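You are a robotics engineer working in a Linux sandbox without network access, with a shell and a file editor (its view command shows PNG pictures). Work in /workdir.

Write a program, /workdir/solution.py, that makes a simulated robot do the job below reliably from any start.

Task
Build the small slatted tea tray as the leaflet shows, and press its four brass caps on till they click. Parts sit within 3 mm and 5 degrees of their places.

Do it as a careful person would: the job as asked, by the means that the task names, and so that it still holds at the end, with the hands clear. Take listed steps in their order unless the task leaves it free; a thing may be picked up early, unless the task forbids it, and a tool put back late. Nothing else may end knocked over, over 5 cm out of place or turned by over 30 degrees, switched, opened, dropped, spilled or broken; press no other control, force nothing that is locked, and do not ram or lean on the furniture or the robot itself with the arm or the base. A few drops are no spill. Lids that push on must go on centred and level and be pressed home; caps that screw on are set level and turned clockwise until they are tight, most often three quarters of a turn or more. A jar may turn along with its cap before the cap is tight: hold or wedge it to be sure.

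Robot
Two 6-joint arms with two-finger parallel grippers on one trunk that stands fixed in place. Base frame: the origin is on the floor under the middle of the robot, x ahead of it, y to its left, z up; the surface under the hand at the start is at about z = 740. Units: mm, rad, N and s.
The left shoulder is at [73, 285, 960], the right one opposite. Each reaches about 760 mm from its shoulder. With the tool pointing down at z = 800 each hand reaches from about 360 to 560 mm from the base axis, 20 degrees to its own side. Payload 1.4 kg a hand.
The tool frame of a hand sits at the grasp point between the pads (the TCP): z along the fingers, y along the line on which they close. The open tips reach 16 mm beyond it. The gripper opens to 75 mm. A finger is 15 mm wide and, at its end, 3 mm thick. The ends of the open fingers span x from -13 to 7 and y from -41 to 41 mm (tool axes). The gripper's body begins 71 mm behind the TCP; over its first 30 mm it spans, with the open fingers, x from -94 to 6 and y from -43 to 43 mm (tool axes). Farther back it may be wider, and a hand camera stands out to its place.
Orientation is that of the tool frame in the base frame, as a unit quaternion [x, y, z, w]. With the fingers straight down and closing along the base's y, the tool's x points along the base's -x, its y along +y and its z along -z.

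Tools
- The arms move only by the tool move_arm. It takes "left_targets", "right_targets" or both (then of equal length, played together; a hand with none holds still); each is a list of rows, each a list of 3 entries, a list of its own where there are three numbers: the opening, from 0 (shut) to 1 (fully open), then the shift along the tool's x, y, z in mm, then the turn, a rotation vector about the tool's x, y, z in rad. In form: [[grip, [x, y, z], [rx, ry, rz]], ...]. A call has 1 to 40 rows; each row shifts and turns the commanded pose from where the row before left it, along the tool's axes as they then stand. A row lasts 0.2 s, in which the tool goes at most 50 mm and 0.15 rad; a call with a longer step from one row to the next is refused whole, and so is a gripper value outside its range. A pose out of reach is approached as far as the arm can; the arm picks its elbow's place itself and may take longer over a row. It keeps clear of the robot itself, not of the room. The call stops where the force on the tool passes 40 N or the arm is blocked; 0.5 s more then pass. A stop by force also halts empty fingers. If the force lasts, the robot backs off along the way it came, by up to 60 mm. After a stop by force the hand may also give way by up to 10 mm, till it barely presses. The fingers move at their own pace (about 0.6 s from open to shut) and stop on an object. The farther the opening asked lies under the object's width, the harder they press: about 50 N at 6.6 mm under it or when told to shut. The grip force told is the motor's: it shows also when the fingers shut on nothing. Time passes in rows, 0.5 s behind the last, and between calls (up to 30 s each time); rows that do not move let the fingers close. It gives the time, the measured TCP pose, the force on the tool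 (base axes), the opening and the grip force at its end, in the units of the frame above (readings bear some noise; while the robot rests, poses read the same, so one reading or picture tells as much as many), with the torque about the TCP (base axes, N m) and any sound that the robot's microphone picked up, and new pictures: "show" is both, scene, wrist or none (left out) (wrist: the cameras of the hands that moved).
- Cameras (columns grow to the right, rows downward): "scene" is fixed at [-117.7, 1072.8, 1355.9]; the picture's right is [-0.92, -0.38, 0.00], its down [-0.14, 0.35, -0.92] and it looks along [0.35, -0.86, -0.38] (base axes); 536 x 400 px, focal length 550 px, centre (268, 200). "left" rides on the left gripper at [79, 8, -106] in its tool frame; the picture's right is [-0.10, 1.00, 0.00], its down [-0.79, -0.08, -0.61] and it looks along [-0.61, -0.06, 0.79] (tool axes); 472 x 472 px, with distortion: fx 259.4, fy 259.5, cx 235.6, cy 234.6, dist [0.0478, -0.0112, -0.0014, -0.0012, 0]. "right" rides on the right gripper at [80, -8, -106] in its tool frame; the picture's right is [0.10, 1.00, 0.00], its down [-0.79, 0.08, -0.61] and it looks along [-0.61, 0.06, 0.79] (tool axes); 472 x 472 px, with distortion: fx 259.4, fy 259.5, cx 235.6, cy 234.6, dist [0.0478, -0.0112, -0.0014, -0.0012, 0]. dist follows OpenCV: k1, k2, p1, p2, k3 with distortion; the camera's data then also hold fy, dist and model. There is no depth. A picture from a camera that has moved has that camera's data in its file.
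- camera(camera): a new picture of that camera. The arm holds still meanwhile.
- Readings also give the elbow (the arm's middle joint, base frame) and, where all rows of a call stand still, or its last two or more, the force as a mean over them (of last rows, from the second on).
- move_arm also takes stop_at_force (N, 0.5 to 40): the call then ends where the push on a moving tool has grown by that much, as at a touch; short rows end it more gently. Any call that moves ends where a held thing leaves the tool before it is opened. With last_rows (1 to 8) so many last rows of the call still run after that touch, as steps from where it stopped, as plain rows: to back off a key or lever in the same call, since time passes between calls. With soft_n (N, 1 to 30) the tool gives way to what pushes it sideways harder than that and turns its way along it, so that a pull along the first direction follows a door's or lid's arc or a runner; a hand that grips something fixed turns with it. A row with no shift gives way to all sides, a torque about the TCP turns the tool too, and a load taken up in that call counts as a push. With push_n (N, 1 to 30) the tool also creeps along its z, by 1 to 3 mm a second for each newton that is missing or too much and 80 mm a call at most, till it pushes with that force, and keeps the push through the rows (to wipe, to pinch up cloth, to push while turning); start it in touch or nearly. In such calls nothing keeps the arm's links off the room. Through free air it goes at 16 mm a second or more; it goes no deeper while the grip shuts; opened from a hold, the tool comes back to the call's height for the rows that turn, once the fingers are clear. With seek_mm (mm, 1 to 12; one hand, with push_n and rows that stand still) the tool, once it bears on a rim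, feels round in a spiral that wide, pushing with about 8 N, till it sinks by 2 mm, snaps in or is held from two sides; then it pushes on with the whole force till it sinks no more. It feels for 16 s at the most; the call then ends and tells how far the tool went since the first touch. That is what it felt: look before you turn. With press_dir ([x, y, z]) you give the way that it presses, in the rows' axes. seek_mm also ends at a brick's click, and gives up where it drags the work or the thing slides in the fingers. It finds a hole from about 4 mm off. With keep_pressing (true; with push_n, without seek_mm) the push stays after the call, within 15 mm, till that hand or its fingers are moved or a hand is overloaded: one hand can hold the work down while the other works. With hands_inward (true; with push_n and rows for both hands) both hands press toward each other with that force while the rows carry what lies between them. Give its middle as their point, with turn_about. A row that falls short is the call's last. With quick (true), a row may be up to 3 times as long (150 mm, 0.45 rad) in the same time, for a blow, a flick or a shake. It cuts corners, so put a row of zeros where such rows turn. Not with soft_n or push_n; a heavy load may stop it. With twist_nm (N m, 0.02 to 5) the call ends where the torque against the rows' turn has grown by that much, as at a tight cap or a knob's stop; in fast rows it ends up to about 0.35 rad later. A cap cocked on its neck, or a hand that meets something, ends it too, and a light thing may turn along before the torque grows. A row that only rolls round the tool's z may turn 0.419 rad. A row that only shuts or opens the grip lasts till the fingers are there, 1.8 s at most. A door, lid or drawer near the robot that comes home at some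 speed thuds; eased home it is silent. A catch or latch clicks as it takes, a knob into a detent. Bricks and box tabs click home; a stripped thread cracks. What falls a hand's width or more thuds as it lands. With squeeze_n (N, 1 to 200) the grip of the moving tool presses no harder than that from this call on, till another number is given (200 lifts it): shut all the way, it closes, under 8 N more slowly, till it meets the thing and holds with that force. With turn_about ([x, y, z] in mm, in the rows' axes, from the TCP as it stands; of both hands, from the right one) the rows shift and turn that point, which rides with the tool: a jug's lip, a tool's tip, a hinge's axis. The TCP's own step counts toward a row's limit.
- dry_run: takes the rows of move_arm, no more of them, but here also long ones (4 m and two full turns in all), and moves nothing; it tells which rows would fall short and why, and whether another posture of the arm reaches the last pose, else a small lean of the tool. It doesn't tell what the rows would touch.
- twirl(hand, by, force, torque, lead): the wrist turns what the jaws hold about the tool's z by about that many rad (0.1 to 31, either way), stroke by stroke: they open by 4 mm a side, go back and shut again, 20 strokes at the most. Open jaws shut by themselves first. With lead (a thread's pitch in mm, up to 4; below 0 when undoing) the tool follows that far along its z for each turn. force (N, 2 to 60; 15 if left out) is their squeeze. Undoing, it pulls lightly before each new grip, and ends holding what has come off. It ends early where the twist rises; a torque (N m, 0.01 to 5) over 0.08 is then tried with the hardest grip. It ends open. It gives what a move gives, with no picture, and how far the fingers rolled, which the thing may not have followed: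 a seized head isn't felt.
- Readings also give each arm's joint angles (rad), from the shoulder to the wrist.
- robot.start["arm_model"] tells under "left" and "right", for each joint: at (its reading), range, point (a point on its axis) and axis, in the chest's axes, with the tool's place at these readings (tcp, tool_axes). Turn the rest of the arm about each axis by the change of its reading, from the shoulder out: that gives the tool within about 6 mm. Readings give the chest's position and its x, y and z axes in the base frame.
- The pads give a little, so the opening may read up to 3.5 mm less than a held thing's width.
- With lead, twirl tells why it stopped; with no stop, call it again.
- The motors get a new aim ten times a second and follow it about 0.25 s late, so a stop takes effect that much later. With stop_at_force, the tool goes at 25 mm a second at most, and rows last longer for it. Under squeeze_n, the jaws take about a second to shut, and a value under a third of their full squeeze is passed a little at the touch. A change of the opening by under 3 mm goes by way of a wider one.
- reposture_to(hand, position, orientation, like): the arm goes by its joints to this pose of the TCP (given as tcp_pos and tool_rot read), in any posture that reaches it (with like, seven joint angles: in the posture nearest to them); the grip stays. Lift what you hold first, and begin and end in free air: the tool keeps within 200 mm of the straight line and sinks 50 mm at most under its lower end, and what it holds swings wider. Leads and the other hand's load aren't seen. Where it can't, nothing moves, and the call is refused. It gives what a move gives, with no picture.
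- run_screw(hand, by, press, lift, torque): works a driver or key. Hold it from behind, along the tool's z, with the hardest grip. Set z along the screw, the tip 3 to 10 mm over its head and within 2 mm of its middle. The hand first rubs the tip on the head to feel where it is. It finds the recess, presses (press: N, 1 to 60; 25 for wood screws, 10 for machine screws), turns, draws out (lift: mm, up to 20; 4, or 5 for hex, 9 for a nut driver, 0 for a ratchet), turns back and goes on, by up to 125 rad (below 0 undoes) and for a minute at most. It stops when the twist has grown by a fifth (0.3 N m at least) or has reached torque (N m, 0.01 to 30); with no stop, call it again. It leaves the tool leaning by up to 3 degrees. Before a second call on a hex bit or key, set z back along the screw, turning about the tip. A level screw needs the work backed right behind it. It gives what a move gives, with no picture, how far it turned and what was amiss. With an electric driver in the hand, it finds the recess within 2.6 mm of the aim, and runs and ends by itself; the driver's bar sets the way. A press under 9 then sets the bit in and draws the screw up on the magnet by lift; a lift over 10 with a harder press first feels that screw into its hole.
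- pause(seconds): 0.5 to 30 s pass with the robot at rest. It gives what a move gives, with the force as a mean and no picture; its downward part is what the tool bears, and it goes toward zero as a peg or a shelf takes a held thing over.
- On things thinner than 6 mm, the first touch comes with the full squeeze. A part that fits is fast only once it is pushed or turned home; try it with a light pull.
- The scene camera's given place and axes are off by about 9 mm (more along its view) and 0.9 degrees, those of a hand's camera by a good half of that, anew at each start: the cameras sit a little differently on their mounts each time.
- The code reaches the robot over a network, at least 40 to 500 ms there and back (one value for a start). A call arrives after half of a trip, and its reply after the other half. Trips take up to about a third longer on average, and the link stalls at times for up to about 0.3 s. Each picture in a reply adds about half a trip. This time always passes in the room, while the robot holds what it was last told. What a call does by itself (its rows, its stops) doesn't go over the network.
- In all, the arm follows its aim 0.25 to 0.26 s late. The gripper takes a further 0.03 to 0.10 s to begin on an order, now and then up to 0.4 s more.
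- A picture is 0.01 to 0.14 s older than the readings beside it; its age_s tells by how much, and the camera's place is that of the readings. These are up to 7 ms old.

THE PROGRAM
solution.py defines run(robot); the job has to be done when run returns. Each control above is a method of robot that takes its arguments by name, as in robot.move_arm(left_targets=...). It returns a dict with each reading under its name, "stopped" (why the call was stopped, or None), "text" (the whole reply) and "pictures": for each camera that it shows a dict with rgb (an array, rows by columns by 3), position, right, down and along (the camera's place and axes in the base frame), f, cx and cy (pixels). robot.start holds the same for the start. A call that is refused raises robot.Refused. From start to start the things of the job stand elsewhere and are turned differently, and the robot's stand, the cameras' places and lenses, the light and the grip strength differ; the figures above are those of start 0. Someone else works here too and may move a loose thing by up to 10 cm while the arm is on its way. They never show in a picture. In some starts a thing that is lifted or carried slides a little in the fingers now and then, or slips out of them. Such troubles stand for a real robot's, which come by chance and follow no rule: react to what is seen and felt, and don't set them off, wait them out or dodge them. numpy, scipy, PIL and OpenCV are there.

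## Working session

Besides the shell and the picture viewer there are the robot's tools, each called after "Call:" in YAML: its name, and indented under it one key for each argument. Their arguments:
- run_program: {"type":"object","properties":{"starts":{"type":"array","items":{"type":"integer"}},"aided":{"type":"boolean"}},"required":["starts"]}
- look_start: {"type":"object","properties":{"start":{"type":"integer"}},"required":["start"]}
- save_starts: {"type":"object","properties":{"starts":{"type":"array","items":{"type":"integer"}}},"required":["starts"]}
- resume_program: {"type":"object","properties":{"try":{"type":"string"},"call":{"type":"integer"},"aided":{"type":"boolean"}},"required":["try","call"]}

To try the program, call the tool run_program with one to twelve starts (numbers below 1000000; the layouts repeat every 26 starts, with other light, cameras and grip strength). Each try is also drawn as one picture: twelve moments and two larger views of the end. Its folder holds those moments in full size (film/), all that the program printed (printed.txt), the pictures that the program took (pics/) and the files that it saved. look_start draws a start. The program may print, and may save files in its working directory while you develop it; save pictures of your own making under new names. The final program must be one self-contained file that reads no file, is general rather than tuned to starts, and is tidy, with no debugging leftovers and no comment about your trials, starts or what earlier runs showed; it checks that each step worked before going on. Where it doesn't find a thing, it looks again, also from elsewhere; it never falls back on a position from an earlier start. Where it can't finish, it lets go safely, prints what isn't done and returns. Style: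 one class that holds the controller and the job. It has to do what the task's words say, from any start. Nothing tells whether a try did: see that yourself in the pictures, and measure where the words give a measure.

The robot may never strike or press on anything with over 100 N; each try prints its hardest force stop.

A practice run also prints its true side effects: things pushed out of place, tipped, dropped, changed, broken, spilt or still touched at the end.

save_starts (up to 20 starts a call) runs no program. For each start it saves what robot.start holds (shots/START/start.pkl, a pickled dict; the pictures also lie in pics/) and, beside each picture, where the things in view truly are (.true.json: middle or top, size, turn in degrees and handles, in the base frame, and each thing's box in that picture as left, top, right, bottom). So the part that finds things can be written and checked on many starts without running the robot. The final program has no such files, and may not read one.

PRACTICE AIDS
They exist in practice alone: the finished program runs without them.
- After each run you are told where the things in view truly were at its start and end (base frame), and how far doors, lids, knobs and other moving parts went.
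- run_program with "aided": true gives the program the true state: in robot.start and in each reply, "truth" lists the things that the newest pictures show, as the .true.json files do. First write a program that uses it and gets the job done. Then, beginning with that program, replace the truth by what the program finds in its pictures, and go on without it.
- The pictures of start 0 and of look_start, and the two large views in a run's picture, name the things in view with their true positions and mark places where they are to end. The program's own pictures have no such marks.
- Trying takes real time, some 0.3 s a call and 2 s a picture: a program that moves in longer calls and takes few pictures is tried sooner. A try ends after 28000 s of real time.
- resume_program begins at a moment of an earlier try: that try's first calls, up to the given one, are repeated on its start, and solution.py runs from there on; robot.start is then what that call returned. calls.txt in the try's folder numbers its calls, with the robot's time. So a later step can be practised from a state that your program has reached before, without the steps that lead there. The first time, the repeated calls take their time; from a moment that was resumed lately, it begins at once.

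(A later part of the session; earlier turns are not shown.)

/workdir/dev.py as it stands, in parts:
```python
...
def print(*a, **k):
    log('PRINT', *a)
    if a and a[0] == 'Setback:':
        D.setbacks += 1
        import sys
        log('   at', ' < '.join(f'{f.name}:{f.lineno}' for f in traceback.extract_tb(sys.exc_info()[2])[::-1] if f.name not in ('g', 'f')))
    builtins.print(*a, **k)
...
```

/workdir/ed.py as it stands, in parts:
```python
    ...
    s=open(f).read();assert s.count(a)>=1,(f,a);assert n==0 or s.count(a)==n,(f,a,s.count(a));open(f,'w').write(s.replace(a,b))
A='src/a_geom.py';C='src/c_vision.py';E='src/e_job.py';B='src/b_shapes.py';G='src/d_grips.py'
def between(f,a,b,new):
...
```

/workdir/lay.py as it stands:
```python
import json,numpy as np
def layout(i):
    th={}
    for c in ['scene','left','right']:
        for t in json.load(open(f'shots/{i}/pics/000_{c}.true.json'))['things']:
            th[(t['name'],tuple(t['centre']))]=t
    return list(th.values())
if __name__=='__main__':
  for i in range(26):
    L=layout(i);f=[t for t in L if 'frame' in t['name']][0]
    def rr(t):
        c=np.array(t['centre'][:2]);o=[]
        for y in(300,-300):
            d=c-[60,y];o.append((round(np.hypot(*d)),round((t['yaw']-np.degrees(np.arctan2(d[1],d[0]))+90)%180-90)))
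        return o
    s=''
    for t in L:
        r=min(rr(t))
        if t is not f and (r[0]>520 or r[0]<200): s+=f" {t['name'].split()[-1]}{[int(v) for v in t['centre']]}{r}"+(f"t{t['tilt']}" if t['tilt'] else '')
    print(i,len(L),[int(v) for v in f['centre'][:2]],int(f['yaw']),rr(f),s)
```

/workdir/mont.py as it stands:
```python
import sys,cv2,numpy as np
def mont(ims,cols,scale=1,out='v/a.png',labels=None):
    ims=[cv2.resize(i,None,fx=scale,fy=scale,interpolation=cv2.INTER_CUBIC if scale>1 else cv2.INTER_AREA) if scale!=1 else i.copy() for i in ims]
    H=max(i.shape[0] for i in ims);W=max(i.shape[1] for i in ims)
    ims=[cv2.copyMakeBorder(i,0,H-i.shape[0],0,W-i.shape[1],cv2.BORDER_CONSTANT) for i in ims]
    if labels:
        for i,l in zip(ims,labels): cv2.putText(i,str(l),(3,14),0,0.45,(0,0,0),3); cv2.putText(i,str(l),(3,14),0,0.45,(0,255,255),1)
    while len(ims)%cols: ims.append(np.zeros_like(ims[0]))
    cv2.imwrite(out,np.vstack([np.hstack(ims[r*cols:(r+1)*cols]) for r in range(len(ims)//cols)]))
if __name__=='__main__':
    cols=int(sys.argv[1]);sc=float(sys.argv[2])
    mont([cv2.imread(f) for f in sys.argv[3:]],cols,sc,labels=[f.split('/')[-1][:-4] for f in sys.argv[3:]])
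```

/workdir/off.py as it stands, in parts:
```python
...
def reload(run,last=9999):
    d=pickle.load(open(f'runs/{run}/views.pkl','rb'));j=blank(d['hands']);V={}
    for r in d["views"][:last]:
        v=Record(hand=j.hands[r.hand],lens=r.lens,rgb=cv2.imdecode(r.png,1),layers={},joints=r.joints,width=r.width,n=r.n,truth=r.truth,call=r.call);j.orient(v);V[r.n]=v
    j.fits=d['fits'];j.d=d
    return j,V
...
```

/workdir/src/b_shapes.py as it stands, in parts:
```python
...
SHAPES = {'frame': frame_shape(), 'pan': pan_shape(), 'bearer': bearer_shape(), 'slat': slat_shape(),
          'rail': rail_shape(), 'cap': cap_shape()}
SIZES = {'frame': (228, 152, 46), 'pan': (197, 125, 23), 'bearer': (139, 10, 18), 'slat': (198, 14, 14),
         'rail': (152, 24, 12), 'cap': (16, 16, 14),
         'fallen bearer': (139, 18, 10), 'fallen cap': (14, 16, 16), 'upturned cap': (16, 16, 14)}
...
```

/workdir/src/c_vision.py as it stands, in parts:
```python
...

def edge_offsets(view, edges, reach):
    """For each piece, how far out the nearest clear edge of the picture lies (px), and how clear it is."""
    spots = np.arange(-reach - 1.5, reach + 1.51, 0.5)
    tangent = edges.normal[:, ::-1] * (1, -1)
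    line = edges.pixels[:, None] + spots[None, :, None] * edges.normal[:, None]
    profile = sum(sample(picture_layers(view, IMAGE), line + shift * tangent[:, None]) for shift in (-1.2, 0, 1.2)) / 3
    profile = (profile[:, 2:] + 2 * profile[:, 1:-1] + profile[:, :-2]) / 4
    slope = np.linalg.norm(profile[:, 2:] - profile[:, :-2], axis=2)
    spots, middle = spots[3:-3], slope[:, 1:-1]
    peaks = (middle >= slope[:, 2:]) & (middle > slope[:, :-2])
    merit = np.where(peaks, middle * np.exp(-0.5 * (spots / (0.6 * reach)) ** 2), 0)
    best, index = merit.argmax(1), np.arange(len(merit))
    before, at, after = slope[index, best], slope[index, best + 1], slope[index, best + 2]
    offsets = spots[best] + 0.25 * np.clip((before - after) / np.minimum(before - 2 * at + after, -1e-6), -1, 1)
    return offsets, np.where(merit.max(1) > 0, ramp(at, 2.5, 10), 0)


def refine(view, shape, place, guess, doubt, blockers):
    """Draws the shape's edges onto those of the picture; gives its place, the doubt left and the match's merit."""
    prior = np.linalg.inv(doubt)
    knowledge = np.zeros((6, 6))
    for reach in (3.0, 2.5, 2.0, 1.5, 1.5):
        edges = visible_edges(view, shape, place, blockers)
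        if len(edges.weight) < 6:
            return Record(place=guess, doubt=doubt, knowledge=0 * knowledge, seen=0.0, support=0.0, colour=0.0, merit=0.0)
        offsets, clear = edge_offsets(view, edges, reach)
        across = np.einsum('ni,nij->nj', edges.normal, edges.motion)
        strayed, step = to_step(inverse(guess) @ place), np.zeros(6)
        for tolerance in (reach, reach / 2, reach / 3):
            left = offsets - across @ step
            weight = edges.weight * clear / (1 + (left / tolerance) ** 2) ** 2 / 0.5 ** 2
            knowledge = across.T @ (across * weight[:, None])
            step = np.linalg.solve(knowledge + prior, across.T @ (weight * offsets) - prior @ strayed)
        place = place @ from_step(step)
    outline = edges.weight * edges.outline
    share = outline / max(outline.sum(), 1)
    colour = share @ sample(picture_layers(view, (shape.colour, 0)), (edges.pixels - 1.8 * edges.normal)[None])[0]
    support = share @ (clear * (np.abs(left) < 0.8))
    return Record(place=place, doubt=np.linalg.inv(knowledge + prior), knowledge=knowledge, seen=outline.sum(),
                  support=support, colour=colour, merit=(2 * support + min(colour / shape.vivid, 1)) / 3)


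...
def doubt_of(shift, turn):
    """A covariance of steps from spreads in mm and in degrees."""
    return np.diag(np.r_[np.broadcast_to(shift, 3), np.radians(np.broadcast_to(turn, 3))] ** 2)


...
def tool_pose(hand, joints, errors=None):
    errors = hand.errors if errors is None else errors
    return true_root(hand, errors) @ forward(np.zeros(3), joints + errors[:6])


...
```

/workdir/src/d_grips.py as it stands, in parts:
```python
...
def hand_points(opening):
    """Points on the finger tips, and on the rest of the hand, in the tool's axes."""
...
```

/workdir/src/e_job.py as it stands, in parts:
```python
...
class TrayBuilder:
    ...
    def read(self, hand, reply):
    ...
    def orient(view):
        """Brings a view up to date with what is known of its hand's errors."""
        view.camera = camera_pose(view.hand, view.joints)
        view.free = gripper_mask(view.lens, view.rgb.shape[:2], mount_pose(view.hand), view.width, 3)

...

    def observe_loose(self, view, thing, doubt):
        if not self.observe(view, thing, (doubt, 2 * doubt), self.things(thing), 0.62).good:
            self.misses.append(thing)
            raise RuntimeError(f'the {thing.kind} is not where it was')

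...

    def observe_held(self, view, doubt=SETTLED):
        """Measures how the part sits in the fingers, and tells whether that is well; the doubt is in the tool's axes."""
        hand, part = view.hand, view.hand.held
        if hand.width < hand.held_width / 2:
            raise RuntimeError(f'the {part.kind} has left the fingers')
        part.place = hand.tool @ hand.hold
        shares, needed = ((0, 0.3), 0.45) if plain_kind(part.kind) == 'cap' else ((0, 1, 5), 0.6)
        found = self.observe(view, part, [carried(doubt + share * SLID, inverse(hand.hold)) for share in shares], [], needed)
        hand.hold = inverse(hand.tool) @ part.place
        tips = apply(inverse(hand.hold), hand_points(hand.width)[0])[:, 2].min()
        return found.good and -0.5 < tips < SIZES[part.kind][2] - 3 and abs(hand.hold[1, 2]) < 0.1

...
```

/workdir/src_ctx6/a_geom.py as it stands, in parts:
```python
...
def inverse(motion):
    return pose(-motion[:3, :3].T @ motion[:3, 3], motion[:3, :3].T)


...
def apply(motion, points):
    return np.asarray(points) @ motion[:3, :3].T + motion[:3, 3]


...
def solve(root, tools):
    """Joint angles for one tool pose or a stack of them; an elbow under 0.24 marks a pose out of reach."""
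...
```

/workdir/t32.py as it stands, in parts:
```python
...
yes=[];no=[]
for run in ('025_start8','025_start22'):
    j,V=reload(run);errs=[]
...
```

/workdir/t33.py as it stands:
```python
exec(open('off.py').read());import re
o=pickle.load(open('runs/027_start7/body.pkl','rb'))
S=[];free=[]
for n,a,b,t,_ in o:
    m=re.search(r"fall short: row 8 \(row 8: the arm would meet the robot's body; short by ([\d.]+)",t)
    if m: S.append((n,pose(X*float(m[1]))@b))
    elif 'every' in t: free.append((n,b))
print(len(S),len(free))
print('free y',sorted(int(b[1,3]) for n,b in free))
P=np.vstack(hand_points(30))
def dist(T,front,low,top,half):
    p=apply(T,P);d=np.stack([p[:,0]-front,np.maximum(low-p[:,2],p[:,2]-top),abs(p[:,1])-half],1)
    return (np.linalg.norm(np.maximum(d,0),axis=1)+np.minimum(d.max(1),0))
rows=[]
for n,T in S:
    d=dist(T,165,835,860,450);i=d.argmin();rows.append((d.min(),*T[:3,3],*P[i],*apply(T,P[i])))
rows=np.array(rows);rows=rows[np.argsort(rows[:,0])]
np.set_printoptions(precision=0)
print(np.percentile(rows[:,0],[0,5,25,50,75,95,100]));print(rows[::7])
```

```bash
cd /workdir; cat > t35.py <<'E'
exec(open('off.py').read())
import collections,inspect
src=open('src/c_vision.py').read()
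eo=src[src.index('def edge_offsets'):src.index('def refine')]
def variant(g):
    s=eo.replace("    profile = (profile[:, 2:] + 2","    profile = 128 / %f * (np.maximum(profile,0) / 128) ** %f\n    profile = (profile[:, 2:] + 2"%(g,g))
    exec(s,globals())
kind=sys.argv[1]
items=[]
for run in ('025_start8','025_start22','026_start2','026_start7','026_start12'):
    j,V=reload(run);prev=None
    for f in j.fits:
        if f.kind==kind and f.who in('observe_held','observe_loose') and f.merit>.8:
            v=V[f.n];mid=apply(f.place,Z*SIZES[kind][2]/2)
            t=min((t for t in v.truth if kind in t['name'] and 'board' not in t['name']),key=lambda t:np.linalg.norm(mid-t['centre']),default=None)
            if t is None or np.linalg.norm(mid-t['centre'])>12: continue
            v.hand.errors=f.errors;j.orient(v)
            cls='loose' if 'loose' in f.who else 'held1' if prev=='loose' else 'held2'
            prev='loose' if 'loose' in f.who else 'held'
            items.append((run,cls,v,f,t))
for g,bev in [(1,None),(1.6,None),(2.2,None),(0.5,None)]:
    variant(g);S=collections.defaultdict(list)
    for run,cls,v,f,t in items:
        guess=inverse(v.camera)@f.place;d=doubt_of((4,2,4),(0.5,2,1))
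        if kind=='cap': d[5,5]=1e-9
        r=refine(v,SHAPES[kind],guess,guess,d,[]);r=refine(v,SHAPES[kind],r.place,r.place,d,[]);v.layers={}
        S[cls].append((apply(v.camera@r.place,Z*SIZES[kind][2]/2)[2]-t['centre'][2],r.merit));S[cls,run[4:]].append(S[cls][-1])
    print('gamma',g,*[f'{c}: {np.mean(S[c],0)} sd {np.std(S[c],0)[0]:.2f} n {len(S[c])}' for c in ('loose','held1','held2')])
    print('     ',*[f'{k[0]}/{k[1]} {np.mean(x,0)[0]:.1f}' for k,x in sorted((k,x) for k,x in S.items() if isinstance(k,tuple))])
E
python3 t35.py slat; python3 t35.py cap
```

```text
gamma 1 loose: [-2.29  0.98] sd 2.07 n 72 held1: [-0.4   0.99] sd 1.89 n 32 held2: [1.52 0.98] sd 1.94 n 77
      held1/start12 -1.3 held1/start2 -2.0 held1/start22 0.4 held1/start7 0.7 held1/start8 1.1 held2/start12 1.1 held2/start2 2.9 held2/start22 0.3 held2/start7 0.5 held2/start8 1.2 loose/start12 -1.8 loose/start2 -2.3 loose/start22 -2.7 loose/start7 -2.3 loose/start8 -2.4
gamma 1.6 loose: [-2.9   0.98] sd 2.40 n 72 held1: [0.8  0.99] sd 2.04 n 32 held2: [0.3  0.98] sd 1.49 n 77
      held1/start12 -1.2 held1/start2 0.0 held1/start22 1.3 held1/start7 1.6 held1/start8 3.0 held2/start12 0.3 held2/start2 1.3 held2/start22 -0.5 held2/start7 -0.5 held2/start8 -0.3 loose/start12 -2.2 loose/start2 -2.7 loose/start22 -3.7 loose/start7 -2.8 loose/start8 -3.3
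gamma 2.2 loose: [-4.21  0.95] sd 2.79 n 72 held1: [1.37 0.99] sd 2.15 n 32 held2: [-0.73  0.97] sd 1.34 n 77
      held1/start12 -0.9 held1/start2 1.2 held1/start22 2.0 held1/start7 1.8 held1/start8 3.2 held2/start12 -0.5 held2/start2 -0.0 held2/start22 -1.1 held2/start7 -1.4 held2/start8 -1.6 loose/start12 -4.1 loose/start2 -3.8 loose/start22 -5.2 loose/start7 -3.6 loose/start8 -4.3
gamma 0.5 loose: [-2.49  0.97] sd 2.50 n 72 held1: [-1.66  0.98] sd 2.23 n 32 held2: [2.64 0.97] sd 2.70 n 77
      held1/start12 -2.0 held1/start2 -4.3 held1/start22 -0.5 held1/start7 -0.1 held1/start8 -0.2 held2/start12 1.6 held2/start2 4.5 held2/start22 0.8 held2/start7 1.4 held2/start8 2.7 loose/start12 -2.5 loose/start2 -3.7 loose/start22 -1.9 loose/start7 -1.8 loose/start8 -1.8
gamma 1 loose: [-1.51  0.94] sd 2.45 n 37 held1: [2.13 0.94] sd 1.41 n 17 held2: [0.96 0.86] sd 1.21 n 52
      held1/start2 1.0 held1/start22 2.6 held1/start8 2.6 held2/start2 0.0 held2/start22 0.6 held2/start8 2.0 loose/start2 -2.1 loose/start22 -1.1 loose/start8 -1.5
gamma 1.6 loose: [-0.38  0.89] sd 2.61 n 37 held1: [2.96 0.93] sd 1.31 n 17 held2: [1.72 0.8 ] sd 1.08 n 52
      held1/start2 2.0 held1/start22 3.3 held1/start8 3.4 held2/start2 0.9 held2/start22 1.4 held2/start8 2.6 loose/start2 -0.6 loose/start22 -0.2 loose/start8 -0.4
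gamma 2.2 loose: [-0.05  0.8 ] sd 3.23 n 37 held1: [3.6  0.91] sd 1.28 n 17 held2: [2.21 0.74] sd 1.13 n 52
      held1/start2 2.9 held1/start22 3.8 held1/start8 4.0 held2/start2 1.5 held2/start22 2.0 held2/start8 3.0 loose/start2 0.4 loose/start22 0.4 loose/start8 -0.9
gamma 0.5 loose: [-2.54  0.95] sd 2.40 n 37 held1: [1.24 0.96] sd 1.59 n 17 held2: [-0.6   0.89] sd 1.56 n 52
      held1/start2 -0.2 held1/start22 1.9 held1/start8 1.8 held2/start2 -1.4 held2/start22 -0.8 held2/start8 0.1 loose/start2 -3.5 loose/start22 -2.1 loose/start8 -2.3
```

```bash
cd /workdir; sed -n '/^\[141 454s\] STOCK/p;/^\[220 654s\] GRASP/,/^\[227 668s\] INS/p;/^\[236 690s\] GRASP/,/^\[238/p;/^\[257 770s\] STOCK/,/^\[265 800s\] INS/p' runs/026_start12/log.txt | cut -c1-330; python3 - <<'E'
exec(open('off.py').read())
j,V=reload('026_start12')
for v in V.values():
    if 122<=v.call<=141 and v.hand.number==0: print(v.n,v.call,tool_pose(v.hand,v.joints)[:3,3],[(t['centre'],t['yaw'],t['tilt']) for t in v.truth if 'slat' in t['name'] and 'board' not in t['name'] and abs(t['centre'][0]-345)<30]);cv2.imwrite(f'v/s{v.n}.png',v.rgb[...,::-1])
E
```

```text
[141 454s] STOCK slat[256, 172, 747]:1.07 slat[431, 171, 743]:1.06 rail[209, -504, 745]:1.04 slat[386, 172, 745]:1.01 slat[209, 249, 745]:1.00 slat[348, 138, 739]:0.97 rail[393, -323, 743]:0.93 cap[379, -418, 743]:0.85 slat[345, 169, 740]:0.82 cap[301, -495, 741]:0.77 cap[270, -315, 740]:0.75 cap[211, -195, 741]:0.68
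[220 654s] GRASP slat left cost 0.2 direct True at [345.5 169.3 739.7] tool [26.9 -0.  22. ] lean -12.0 side 0.0
[221 658s]   v99 loose slat mer 0.98 sup 0.97 col 0.99 n 86 moved [1.2 3.7 7. ] [ 3.5 -2.   1.5] sd [0.3 0.1 0.9] | err [-1.9  0.8 -1.3] 
[223 661s]   v100 loose slat mer 0.99 sup 0.98 col 1.00 n 95 moved [-0.7  0.2 -0.5] [-0.4  0.3 -0.1] sd [0.2 0.1 0.5] | err [-2.2  0.2 -1.8] 
[226 666s]   closed 12.7 hold [1.  0.1 0.8] [ 0.2  0.4 -0. ]
[227 668s]   v101 held slat mer 0.99 sup 0.99 col 1.00 n 49 moved [ 0.1  0.4 -1.1] [ 0.3 -1.2 -0. ] sd [0.3 0.1 1. ] | err [-1.5 -0.6 -2.2] 
[227 668s]   picked True tips 6.5
[227 668s] INSERT slat [ 0.  31.5 32. ] q [-0.95, 0.97, 1.05, 0.97, 0.12, 0.56]
[236 690s] GRASP slat left cost 0.0 direct True at [348.5 138.5 739.3] tool [25.9 -0.  21.7] lean -6.0 side 0.0
[237 695s]   v105 loose slat mer 0.28 sup 0.25 col 0.32 n 68 moved [11.4 28.9  3.3] [-0.8  2.3 -5.5] sd [0.3 0.6 2.7] | err [17.2  8.1 -6. ] BAD
[237 695s] PRINT Setback: the slat is not where it was
[237 695s]    at observe_loose:1425 < grasp:1580 < pick:1600 < fetch:1816 < fill_seats:1841 < build:1855
[238 697s] LOOK ROUND
[257 770s] STOCK slat[300, 123, 744]:1.04 slat[209, 249, 745]:1.03 rail[208, -504, 746]:1.03 rail[392, -323, 743]:0.92 cap[380, -418, 743]:0.87 cap[300, -495, 741]:0.78 cap[211, -195, 740]:0.73 cap[269, -316, 744]:0.69
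[257 770s] frame [371.2 -83.4 737.9] 159.7
[257 770s] GRASP slat left cost 0.3 direct True at [299.7 122.8 744.5] tool [26.9 -0.  22. ] lean -12.0 side 0.0
[259 791s]   v124 loose slat mer 1.00 sup 1.00 col 0.99 n 96 moved [0.3 1.6 3.1] [ 2.2 -0.5  0.1] sd [0.3 0.1 0.8] | err [-2.5  0.7 -0.4] 
[261 794s]   v125 loose slat mer 0.99 sup 0.98 col 1.00 n 95 moved [-0.6  0.1 -0.7] [-0.4  0.5  0.1] sd [0.2 0.1 0.5] | err [-2.6  0.1 -1.1] 
[264 799s]   closed 12.9 hold [1.5 0.1 1.3] [ 0.3  0.3 -0. ]
[265 800s]   v126 held slat mer 0.99 sup 0.99 col 1.00 n 50 moved [-0.3  0.4 -2. ] [ 0.5 -0.8  0.3] sd [0.3 0.2 1. ] | err [-2.1 -1.2 -3.1] 
[265 800s]   picked True tips 7.0
[265 800s] INSERT slat [  0.  -10.5  32. ] q [-0.87, 0.88, 1.24, 0.87, 0.1, 0.49]
60 123 [233.94 456.52 951.1 ] [([344.0, 139.0, 769.0], -56.0, 90), ([344.0, 170.0, 755.0], -90.0, 0)]
61 124 [259.04 299.97 948.56] [([344.0, 139.0, 769.0], -56.0, 90), ([344.0, 170.0, 755.0], -90.0, 0)]
62 125 [217.55 128.54 948.6 ] [([344.0, 139.0, 769.0], -56.0, 90), ([344.0, 170.0, 755.0], -90.0, 0)]
63 126 [352.73  24.03 949.41] [([344.0, 139.0, 769.0], -56.0, 90), ([344.0, 170.0, 755.0], -90.0, 0)]
64 127 [438.37 279.88 951.83] [([344.0, 139.0, 769.0], -56.0, 90), ([344.0, 170.0, 755.0], -90.0, 0)]
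65 128 [398.38 517.39 955.18] [([344.0, 139.0, 769.0], -56.0, 90), ([344.0, 170.0, 755.0], -90.0, 0)]
66 129 [565.18 487.64 958.13] [([344.0, 139.0, 769.0], -56.0, 90), ([344.0, 170.0, 755.0], -90.0, 0)]
67 130 [591.62 221.92 952.41] [([344.0, 139.0, 769.0], -56.0, 90), ([344.0, 170.0, 755.0], -90.0, 0)]
68 131 [498.12 -18.21 951.66] [([344.0, 139.0, 769.0], -56.0, 90), ([344.0, 170.0, 755.0], -90.0, 0)]
```

```bash
cd /workdir; cp -r src src_ctx7; cat >> t33.py <<'E'
np.set_printoptions(precision=1)
def pts(o,extra):
    P=np.vstack(hand_points(o));return np.vstack([P,np.reshape(extra,(-1,3))])
def shift(T,P,band=20,slope=2,mid=845):
    p=apply(T,P);s=165-slope*np.maximum(abs(p[:,2]-mid)-band,0)-p[:,0];return s.max(),P[s.argmax()]
ex1=[(x,y,z) for x in (6,-44,-94) for y in (-50,50) for z in (-100,-130)]
ex2=ex1+[(x,y,z) for x in (-10,-80) for y in (-35,35) for z in (-165,-200)]
for name,ex in (('none',[]),('ex1',ex1),('ex2',ex2)):
  for band,slope in ((15,2),(20,2),(25,2),(20,1.5),(25,3),(30,3)):
    r=np.array([shift(T,pts(30,ex),band,slope)[0] for n,T in S if abs(T[1,3])<400]);print(name,band,slope,np.percentile(r,[0,1,5,25,50,75,95,100]))
for n,T in S:
    s,p=shift(T,pts(30,ex1),25,2)
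    if s<-10 and abs(T[1,3])<400: print(n,round(s),p,T[:3,3],T[:3,2],T[:3,0],solve(np.array([60,300-600*n,960]),T))
E
python3 t33.py | tail -40
```

```text
none 25 2 [-95.9 -80.4 -35.3  -4.7   2.4  17.4  83.6 135. ]
none 20 1.5 [-87.6 -69.3 -34.3  -5.9   1.4  16.9  80.4 135. ]
none 25 3 [-118.4  -95.8  -49.3   -5.8    2.    14.    75.5  135. ]
none 30 3 [-103.4  -81.   -38.8   -3.8    4.3   17.3   87.   135. ]
ex1 15 2 [-81.9 -74.  -39.1  -6.6   0.8  15.   69.8 135. ]
ex1 20 2 [-71.9 -65.9 -29.1  -5.3   3.2  20.   78.5 135. ]
ex1 25 2 [-63.5 -62.5 -21.   -3.5   5.8  22.9  83.6 135. ]
ex1 20 1.5 [-64.  -63.1 -21.5  -4.2   5.2  22.6  80.4 135. ]
ex1 25 3 [-84.9 -67.1 -38.2  -3.6   4.3  19.1  75.5 135. ]
ex1 30 3 [-81.9 -63.4 -23.2  -2.2   6.8  22.9  87.  135. ]
ex2 15 2 [-81.9 -74.  -36.4  -6.6   1.   15.1  69.8 135. ]
ex2 20 2 [-71.9 -65.2 -29.1  -5.1   3.8  20.9  78.5 135. ]
ex2 25 2 [-61.9 -58.8 -21.   -3.2   6.7  23.2  83.6 135. ]
ex2 20 1.5 [-63.3 -56.5 -21.5  -4.1   5.8  23.   80.4 135. ]
ex2 25 3 [-84.9 -67.  -35.8  -3.6   4.9  19.5  75.5 135. ]
ex2 30 3 [-81.9 -56.7 -23.2  -2.1   7.2  23.3  87.  135. ]
0 -18 [-30.  20. -14.] [191.  296.5 794.3] [-0.6 -0.  -0.8] [ 0.1 -1.  -0. ] [0.2 0.4 2.4 1.  0.1 1.5]
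0 -14 [  6. -31. -36.] [177.  242.9 778.2] [-0.6 -0.2 -0.8] [-0.6  0.7  0.3] [-0.2  0.6  2.3  0.9 -0.3 -0.7]
0 -62 [   6.  -50. -130.] [318.    4.  752.5] [ 0.6  0.3 -0.7] [-0.8  0.3 -0.6] [-1.1  0.8  1.8  0.5  0.8  0.9]
0 -19 [  6. -31. -36.] [165.  326.7 782.6] [-0.5 -0.  -0.8] [-0.8  0.   0.5] [ 0.1  0.5  2.4  0.8  0.1 -0.1]
0 -21 [ 5.  16.5 14.3] [162.  302.6 899.8] [-0.3 -0.1 -1. ] [-0.9  0.2  0.3] [ 0.1 -0.1  2.4  1.2 -0.1 -0.2]
0 -60 [ 96.  30. -93.] [248.  369.  882.7] [ 0.4 -0.2 -0.9] [-0.8 -0.4 -0.3] [ 0.6 -0.3  2.5  0.7 -0.4 -0.2]
0 -32 [ 110.  -30. -111.] [321.  397.7 783.6] [ 0.7 -0.1 -0.7] [-0.7 -0.5 -0.6] [ 0.7  0.2  2.7 -0.4 -0.5 -0.1]
0 -17 [-49. -25. -36.] [182.  300.7 773.2] [-0.7 -0.  -0.7] [ 0.2  0.9 -0.3] [-0.1  0.6  2.3  1.  -0.1 -1.8]
0 -64 [   6.  -50. -130.] [ 316.  -201.7  753.8] [ 0.6 -0.5 -0.6] [-0.8 -0.4 -0.5] [-1.1  0.9  1.8 -0.5  0.3  1.2]
0 -26 [ 96. -30. -93.] [235.  240.6 864.3] [ 0.3  0.3 -0.9] [-0.9  0.2 -0.3] [-0.6 -0.2  2.5  0.7  0.4  0.4]
0 -15 [-30. -20. -14.] [191.  294.7 795. ] [-0.6 -0.2 -0.8] [ 0.1  0.9 -0.4] [-0.   0.4  2.3  1.1 -0.3 -1.9]
1 -57 [ 96.  30. -93.] [ 260.  -326.   874.4] [ 0.3 -0.5 -0.8] [-0.9 -0.3 -0.2] [ 0.4 -0.1  2.5  0.6 -0.7 -0.1]
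1 -19 [  6.  42. -61.] [ 166.  -216.8  782.6] [-0.5 -0.2 -0.8] [-0.8 -0.1  0.5] [ 0.5  0.6  2.2  0.9  0.1 -0.3]
1 -56 [   6.   50. -130.] [314.  120.6 753.9] [ 0.6  0.2 -0.8] [-0.8 -0.1 -0.6] [ 1.1  0.8  1.7  0.1 -0.5 -0.8]
1 -14 [-94.  50. -71.] [ 224.  -194.7  774.7] [-0.4 -0.  -0.9] [ 0.6 -0.8 -0.2] [0.6 0.4 2.3 0.8 0.2 1.7]
1 -63 [   6.   50. -130.] [317.  164.1 752.3] [ 0.6  0.3 -0.7] [-0.8  0.2 -0.6] [ 1.1  0.9  1.7 -0.1 -0.5 -1.1]
1 -11 [  6.  31. -36.] [ 194.  -293.5  843.5] [-0.1 -0.6 -0.8] [-0.8 -0.4  0.4] [ 0.6  0.3  2.4  1.  -0.5 -0.2]
1 -13 [ 96.  30. -93.] [ 202.  -171.6  848.2] [ 0.1  0.4 -0.9] [-0.7 -0.6 -0.3] [ 0.6 -0.3  2.6  0.5  0.2  0.2]
1 -21 [  6.  50. -71.] [ 243.  -330.9  856.2] [ 0.4 -0.7 -0.6] [-0.8 -0.6  0.2] [ 0.6  0.1  2.6  0.6 -0.9  0.1]
1 -34 [ 96. -30. -93.] [ 227.  -229.   837.9] [ 0.1  0.4 -0.9] [-1.   0.3  0. ] [-0.1 -0.1  2.6  0.5  0.4 -0.3]
1 -51 [ 5.  16.5 14.3] [ 212.  -275.1  896.4] [ 0.5 -0.1 -0.9] [-0.6 -0.8 -0.2] [ 0.6 -0.7  2.7  0.8 -0.4  0.3]
1 -18 [ 96.  30. -93.] [ 234.  -256.3  860.8] [ 0.4  0.1 -0.9] [-0.7 -0.6 -0.4] [ 0.4 -0.5  2.7  0.6 -0.   0.3]
1 -62 [ 5.  16.5 14.3] [ 215.  -305.4  899.5] [ 0.2 -0.7 -0.7] [-0.7 -0.5  0.4] [ 0.7  0.2  2.4  1.1 -0.7 -0.1]
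1 -63 [   6.  -50. -130.] [320.  228.9 752.4] [ 0.7  0.1 -0.7] [-0.7  0.1 -0.7] [ 1.2  1.2  0.9  0.6 -0.6 -1.1]
```

```bash
cd /workdir && ls && cat mk.sh && cat ed.py && cat src/a_geom.py
```

```text
allmock.sh
base.py
cal009.pkl
dev.py
dev_old.py
devbase.py
ds.py
ed.py
ev.pkl
exp2.py
exp3.py
exp4.py
exp5.py
fit0.py
kin.py
lay.py
lg.sh
m1.pkl
m1.py
m2.py
m3.py
m4.py
m5.py
m_a.txt
m_b.txt
mk.sh
mock.py
mont.py
o1.py
o2.py
o3.py
o4.py
o5.py
o6.py
o7.py
off.py
opts.py
pics
plot.py
plotlay.py
runs
sg.pkl
shots
solution.py
src
src_ctx5
src_ctx6
src_ctx7
start0
t1.py
t10.py
t11.py
t12.py
t13.py
t14.py
t15.py
t16.py
t17.py
t18.py
t19.py
t2.py
t20.py
t21.py
t22.py
t23.py
t24.py
t25.py
t26.py
t27.py
t28.py
t29.py
t3.py
t30.py
t31.py
t32.py
t33.py
t34.py
t35.py
t4.py
t5.py
t6.py
t7.py
t8.py
t9.py
v
vd.py
vis0.py
world.py
#!/bin/bash
# mk.sh [opts.py] : dev build ; mk.sh final : final build
cd /workdir
if [ "$1" = final ]; then cat src/[a-e]_*.py > solution.py; else cat src/[a-e]_*.py dev.py ${1:-opts.py} > solution.py; fi
python3 -c "import ast;ast.parse(open('solution.py').read())" && wc -l solution.py
def sub(f,a,b,n=1):
    s=open(f).read();assert s.count(a)>=1,(f,a);assert n==0 or s.count(a)==n,(f,a,s.count(a));open(f,'w').write(s.replace(a,b))
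A='src/a_geom.py';C='src/c_vision.py';E='src/e_job.py';B='src/b_shapes.py';G='src/d_grips.py'
def between(f,a,b,new):
    s=open(f).read();i=s.index(a);k=s.index(b,i);open(f,'w').write(s[:i]+new+s[k:])
"""Builds the slatted tea tray: pan, bearers, slats, end rails and caps go into or onto the frame."""
from types import SimpleNamespace as Record

import cv2
import numpy as np

# ---------------------------------------------------------------- rigid motions (mm, rad)

X, Y, Z = np.eye(3)
DOWN = np.diag([-1.0, 1.0, -1.0])


def rotation(vector):
    return cv2.Rodrigues(np.asarray(vector, float))[0]


def quaternion_matrix(quaternion):
    x, y, z, w = np.asarray(quaternion) / np.linalg.norm(quaternion)
    cross = np.array([[0, -z, y], [z, 0, -x], [-y, x, 0]])
    return np.eye(3) + 2 * w * cross + 2 * cross @ cross


def rotation_vector(matrix):
    sine = np.array([matrix[2, 1] - matrix[1, 2], matrix[0, 2] - matrix[2, 0], matrix[1, 0] - matrix[0, 1]]) / 2
    size, cosine = np.linalg.norm(sine), (np.trace(matrix) - 1) / 2
    if size < 1e-4:
        return sine if cosine > 0 else cv2.Rodrigues(np.ascontiguousarray(matrix))[0].ravel()
    return sine * np.arctan2(size, cosine) / size


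def pose(position=(0, 0, 0), matrix=None):
    result = np.eye(4)
    result[:3, 3] = position
    if matrix is not None:
        result[:3, :3] = matrix
    return result


def flat_pose(x, y, z, yaw=0.0):
    return pose((x, y, z), rotation(Z * yaw))


def inverse(motion):
    return pose(-motion[:3, :3].T @ motion[:3, 3], motion[:3, :3].T)


def from_step(step):
    return pose(step[:3], rotation(step[3:]))


def to_step(motion):
    return np.r_[motion[:3, 3], rotation_vector(motion[:3, :3])]


def apply(motion, points):
    return np.asarray(points) @ motion[:3, :3].T + motion[:3, 3]


def raised(motion, height):
    return pose(Z * height) @ motion


def heading(motion):
    return np.arctan2(motion[1, 0], motion[0, 0])


def between(start, end, count):
    """Evenly spaced poses from one level pose to another."""
    turn = heading(inverse(start) @ end)
    return np.array([flat_pose(*(start[:3, 3] + share * (end[:3, 3] - start[:3, 3])), heading(start) + share * turn)
                     for share in np.linspace(0, 1, count)])


def unit(vectors):
    return vectors / np.maximum(np.linalg.norm(vectors, axis=-1, keepdims=True), 1e-9)


def tool_attitude(yaw, lean=0.0, side=0.0):
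    """Fingers down with the camera behind them as seen along yaw; then leant forward and sideways."""
    return rotation(Z * yaw) @ DOWN @ rotation(X * side) @ rotation(-Y * lean)


# ---------------------------------------------------------------- the arm

# Joints, counted alike on both arms: turret, shoulder, elbow, pitch, swing, roll.
SHOULDER_OUT, UPPER_ARM, WRIST_LINK = 20.0, 264.0, 73.9
FOREARM, FOREARM_BEND = np.hypot(245.0, 60.0), np.arctan2(245.0, 60.0) - np.pi / 2
WRIST_TO_TCP = np.array([44.0, 0.0, 166.3])
JOINT_LOW = np.array([-1.9, -1.5, 0.36, -1.53, -1.53, -2.06])
JOINT_HIGH = np.array([1.9, 2.06, 3.05, 1.53, 1.53, 2.06])


def arm_points(root, joints):
    """Elbow, pitch joint and wrist, and the tool's attitude."""
    turret, shoulder, elbow, pitch, swing, roll = joints
    out = np.array([np.cos(turret), np.sin(turret), 0.0])
    fore, hand = shoulder + elbow + FOREARM_BEND, shoulder + elbow + pitch
    first = root + out * (SHOULDER_OUT + UPPER_ARM * np.sin(shoulder)) + Z * UPPER_ARM * np.cos(shoulder)
    second = first + FOREARM * (out * np.sin(fore) + Z * np.cos(fore))
    third = second + WRIST_LINK * (out * np.sin(hand) + Z * np.cos(hand))
    attitude = (rotation(Z * turret) @ rotation(Y * (hand - np.pi)) @ rotation(X * swing)
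                @ rotation(Z * roll) @ DOWN)
    return first, second, third, attitude


def forward(root, joints):
    *_, wrist, attitude = arm_points(root, joints)
    return pose(wrist + attitude @ WRIST_TO_TCP, attitude)


def solve(root, tools):
    """Joint angles for one tool pose or a stack of them; an elbow under 0.24 marks a pose out of reach."""
    attitude = tools[..., :3, :3]
    wrist = tools[..., :3, 3] - attitude @ WRIST_TO_TCP - root
    turret = np.arctan2(wrist[..., 1], wrist[..., 0])
    c, s = np.cos(turret)[..., None], np.sin(turret)[..., None]
    turned = attitude @ DOWN
    first, third = c * turned[..., 0, :] + s * turned[..., 1, :], turned[..., 2, :]
    second = c * turned[..., 1, :] - s * turned[..., 0, :]
    hand = np.arctan2(first[..., 2], third[..., 2]) + np.pi
    swing = -np.arcsin(np.clip(second[..., 2], -1, 1))
    roll = np.arctan2(second[..., 0], second[..., 1])
    out = np.hypot(wrist[..., 0], wrist[..., 1]) - SHOULDER_OUT - WRIST_LINK * np.sin(hand)
    up = wrist[..., 2] - WRIST_LINK * np.cos(hand)
    cosine = (out ** 2 + up ** 2 - UPPER_ARM ** 2 - FOREARM ** 2) / (2 * UPPER_ARM * FOREARM)
    bend = np.arccos(np.clip(cosine, -1, 1)) - np.maximum(cosine - 1, 0)
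    shoulder = np.arctan2(out, up) - np.arctan2(FOREARM * np.sin(bend), UPPER_ARM + FOREARM * np.cos(bend))
    elbow = bend - FOREARM_BEND
    return np.stack([turret, shoulder, elbow, hand - shoulder - elbow, swing, roll], -1)


def joint_room(joints):
    """How far the joint nearest to a limit still is from it."""
    return np.minimum(joints - JOINT_LOW, JOINT_HIGH - joints).min(-1)


def reachable(joints):
    """The nearest joint angles within the limits; an arm that would have to be longer points the same way."""
    short = max(JOINT_LOW[2] + 0.04 - joints[2], 0)
    return np.clip(joints + short * np.array([0, -0.49, 1, -0.51, 0, 0]), JOINT_LOW + 0.04, JOINT_HIGH - 0.04)


def paced(corners, stride=40.0):
    """Rows of joint angles along a path through corners: eased in and out, no faster than the arm follows calmly."""
    corners = np.array(corners)
    tools = [forward(np.zeros(3), joints) for joints in corners]
    steps = np.array([to_step(inverse(a) @ b) for a, b in zip(tools, tools[1:])])
    effort = np.max([np.abs(np.diff(corners, axis=0))[:, :4].max(1) / 0.1, np.linalg.norm(steps[:, :3], axis=1) / stride,
                     np.linalg.norm(steps[:, 3:], axis=1) / 0.125], 0)
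    marks = np.r_[0, np.cumsum(effort + 1e-6)]
    count = int(marks[-1] + 2.5)
    speeds = np.minimum(np.minimum(np.arange(count) + 1, count - np.arange(count)) / 2.5, 1)
    reached = np.cumsum(speeds) / speeds.sum() * marks[-1]
    return list(np.stack([np.interp(reached, marks, angles) for angles in corners.T], 1))
```

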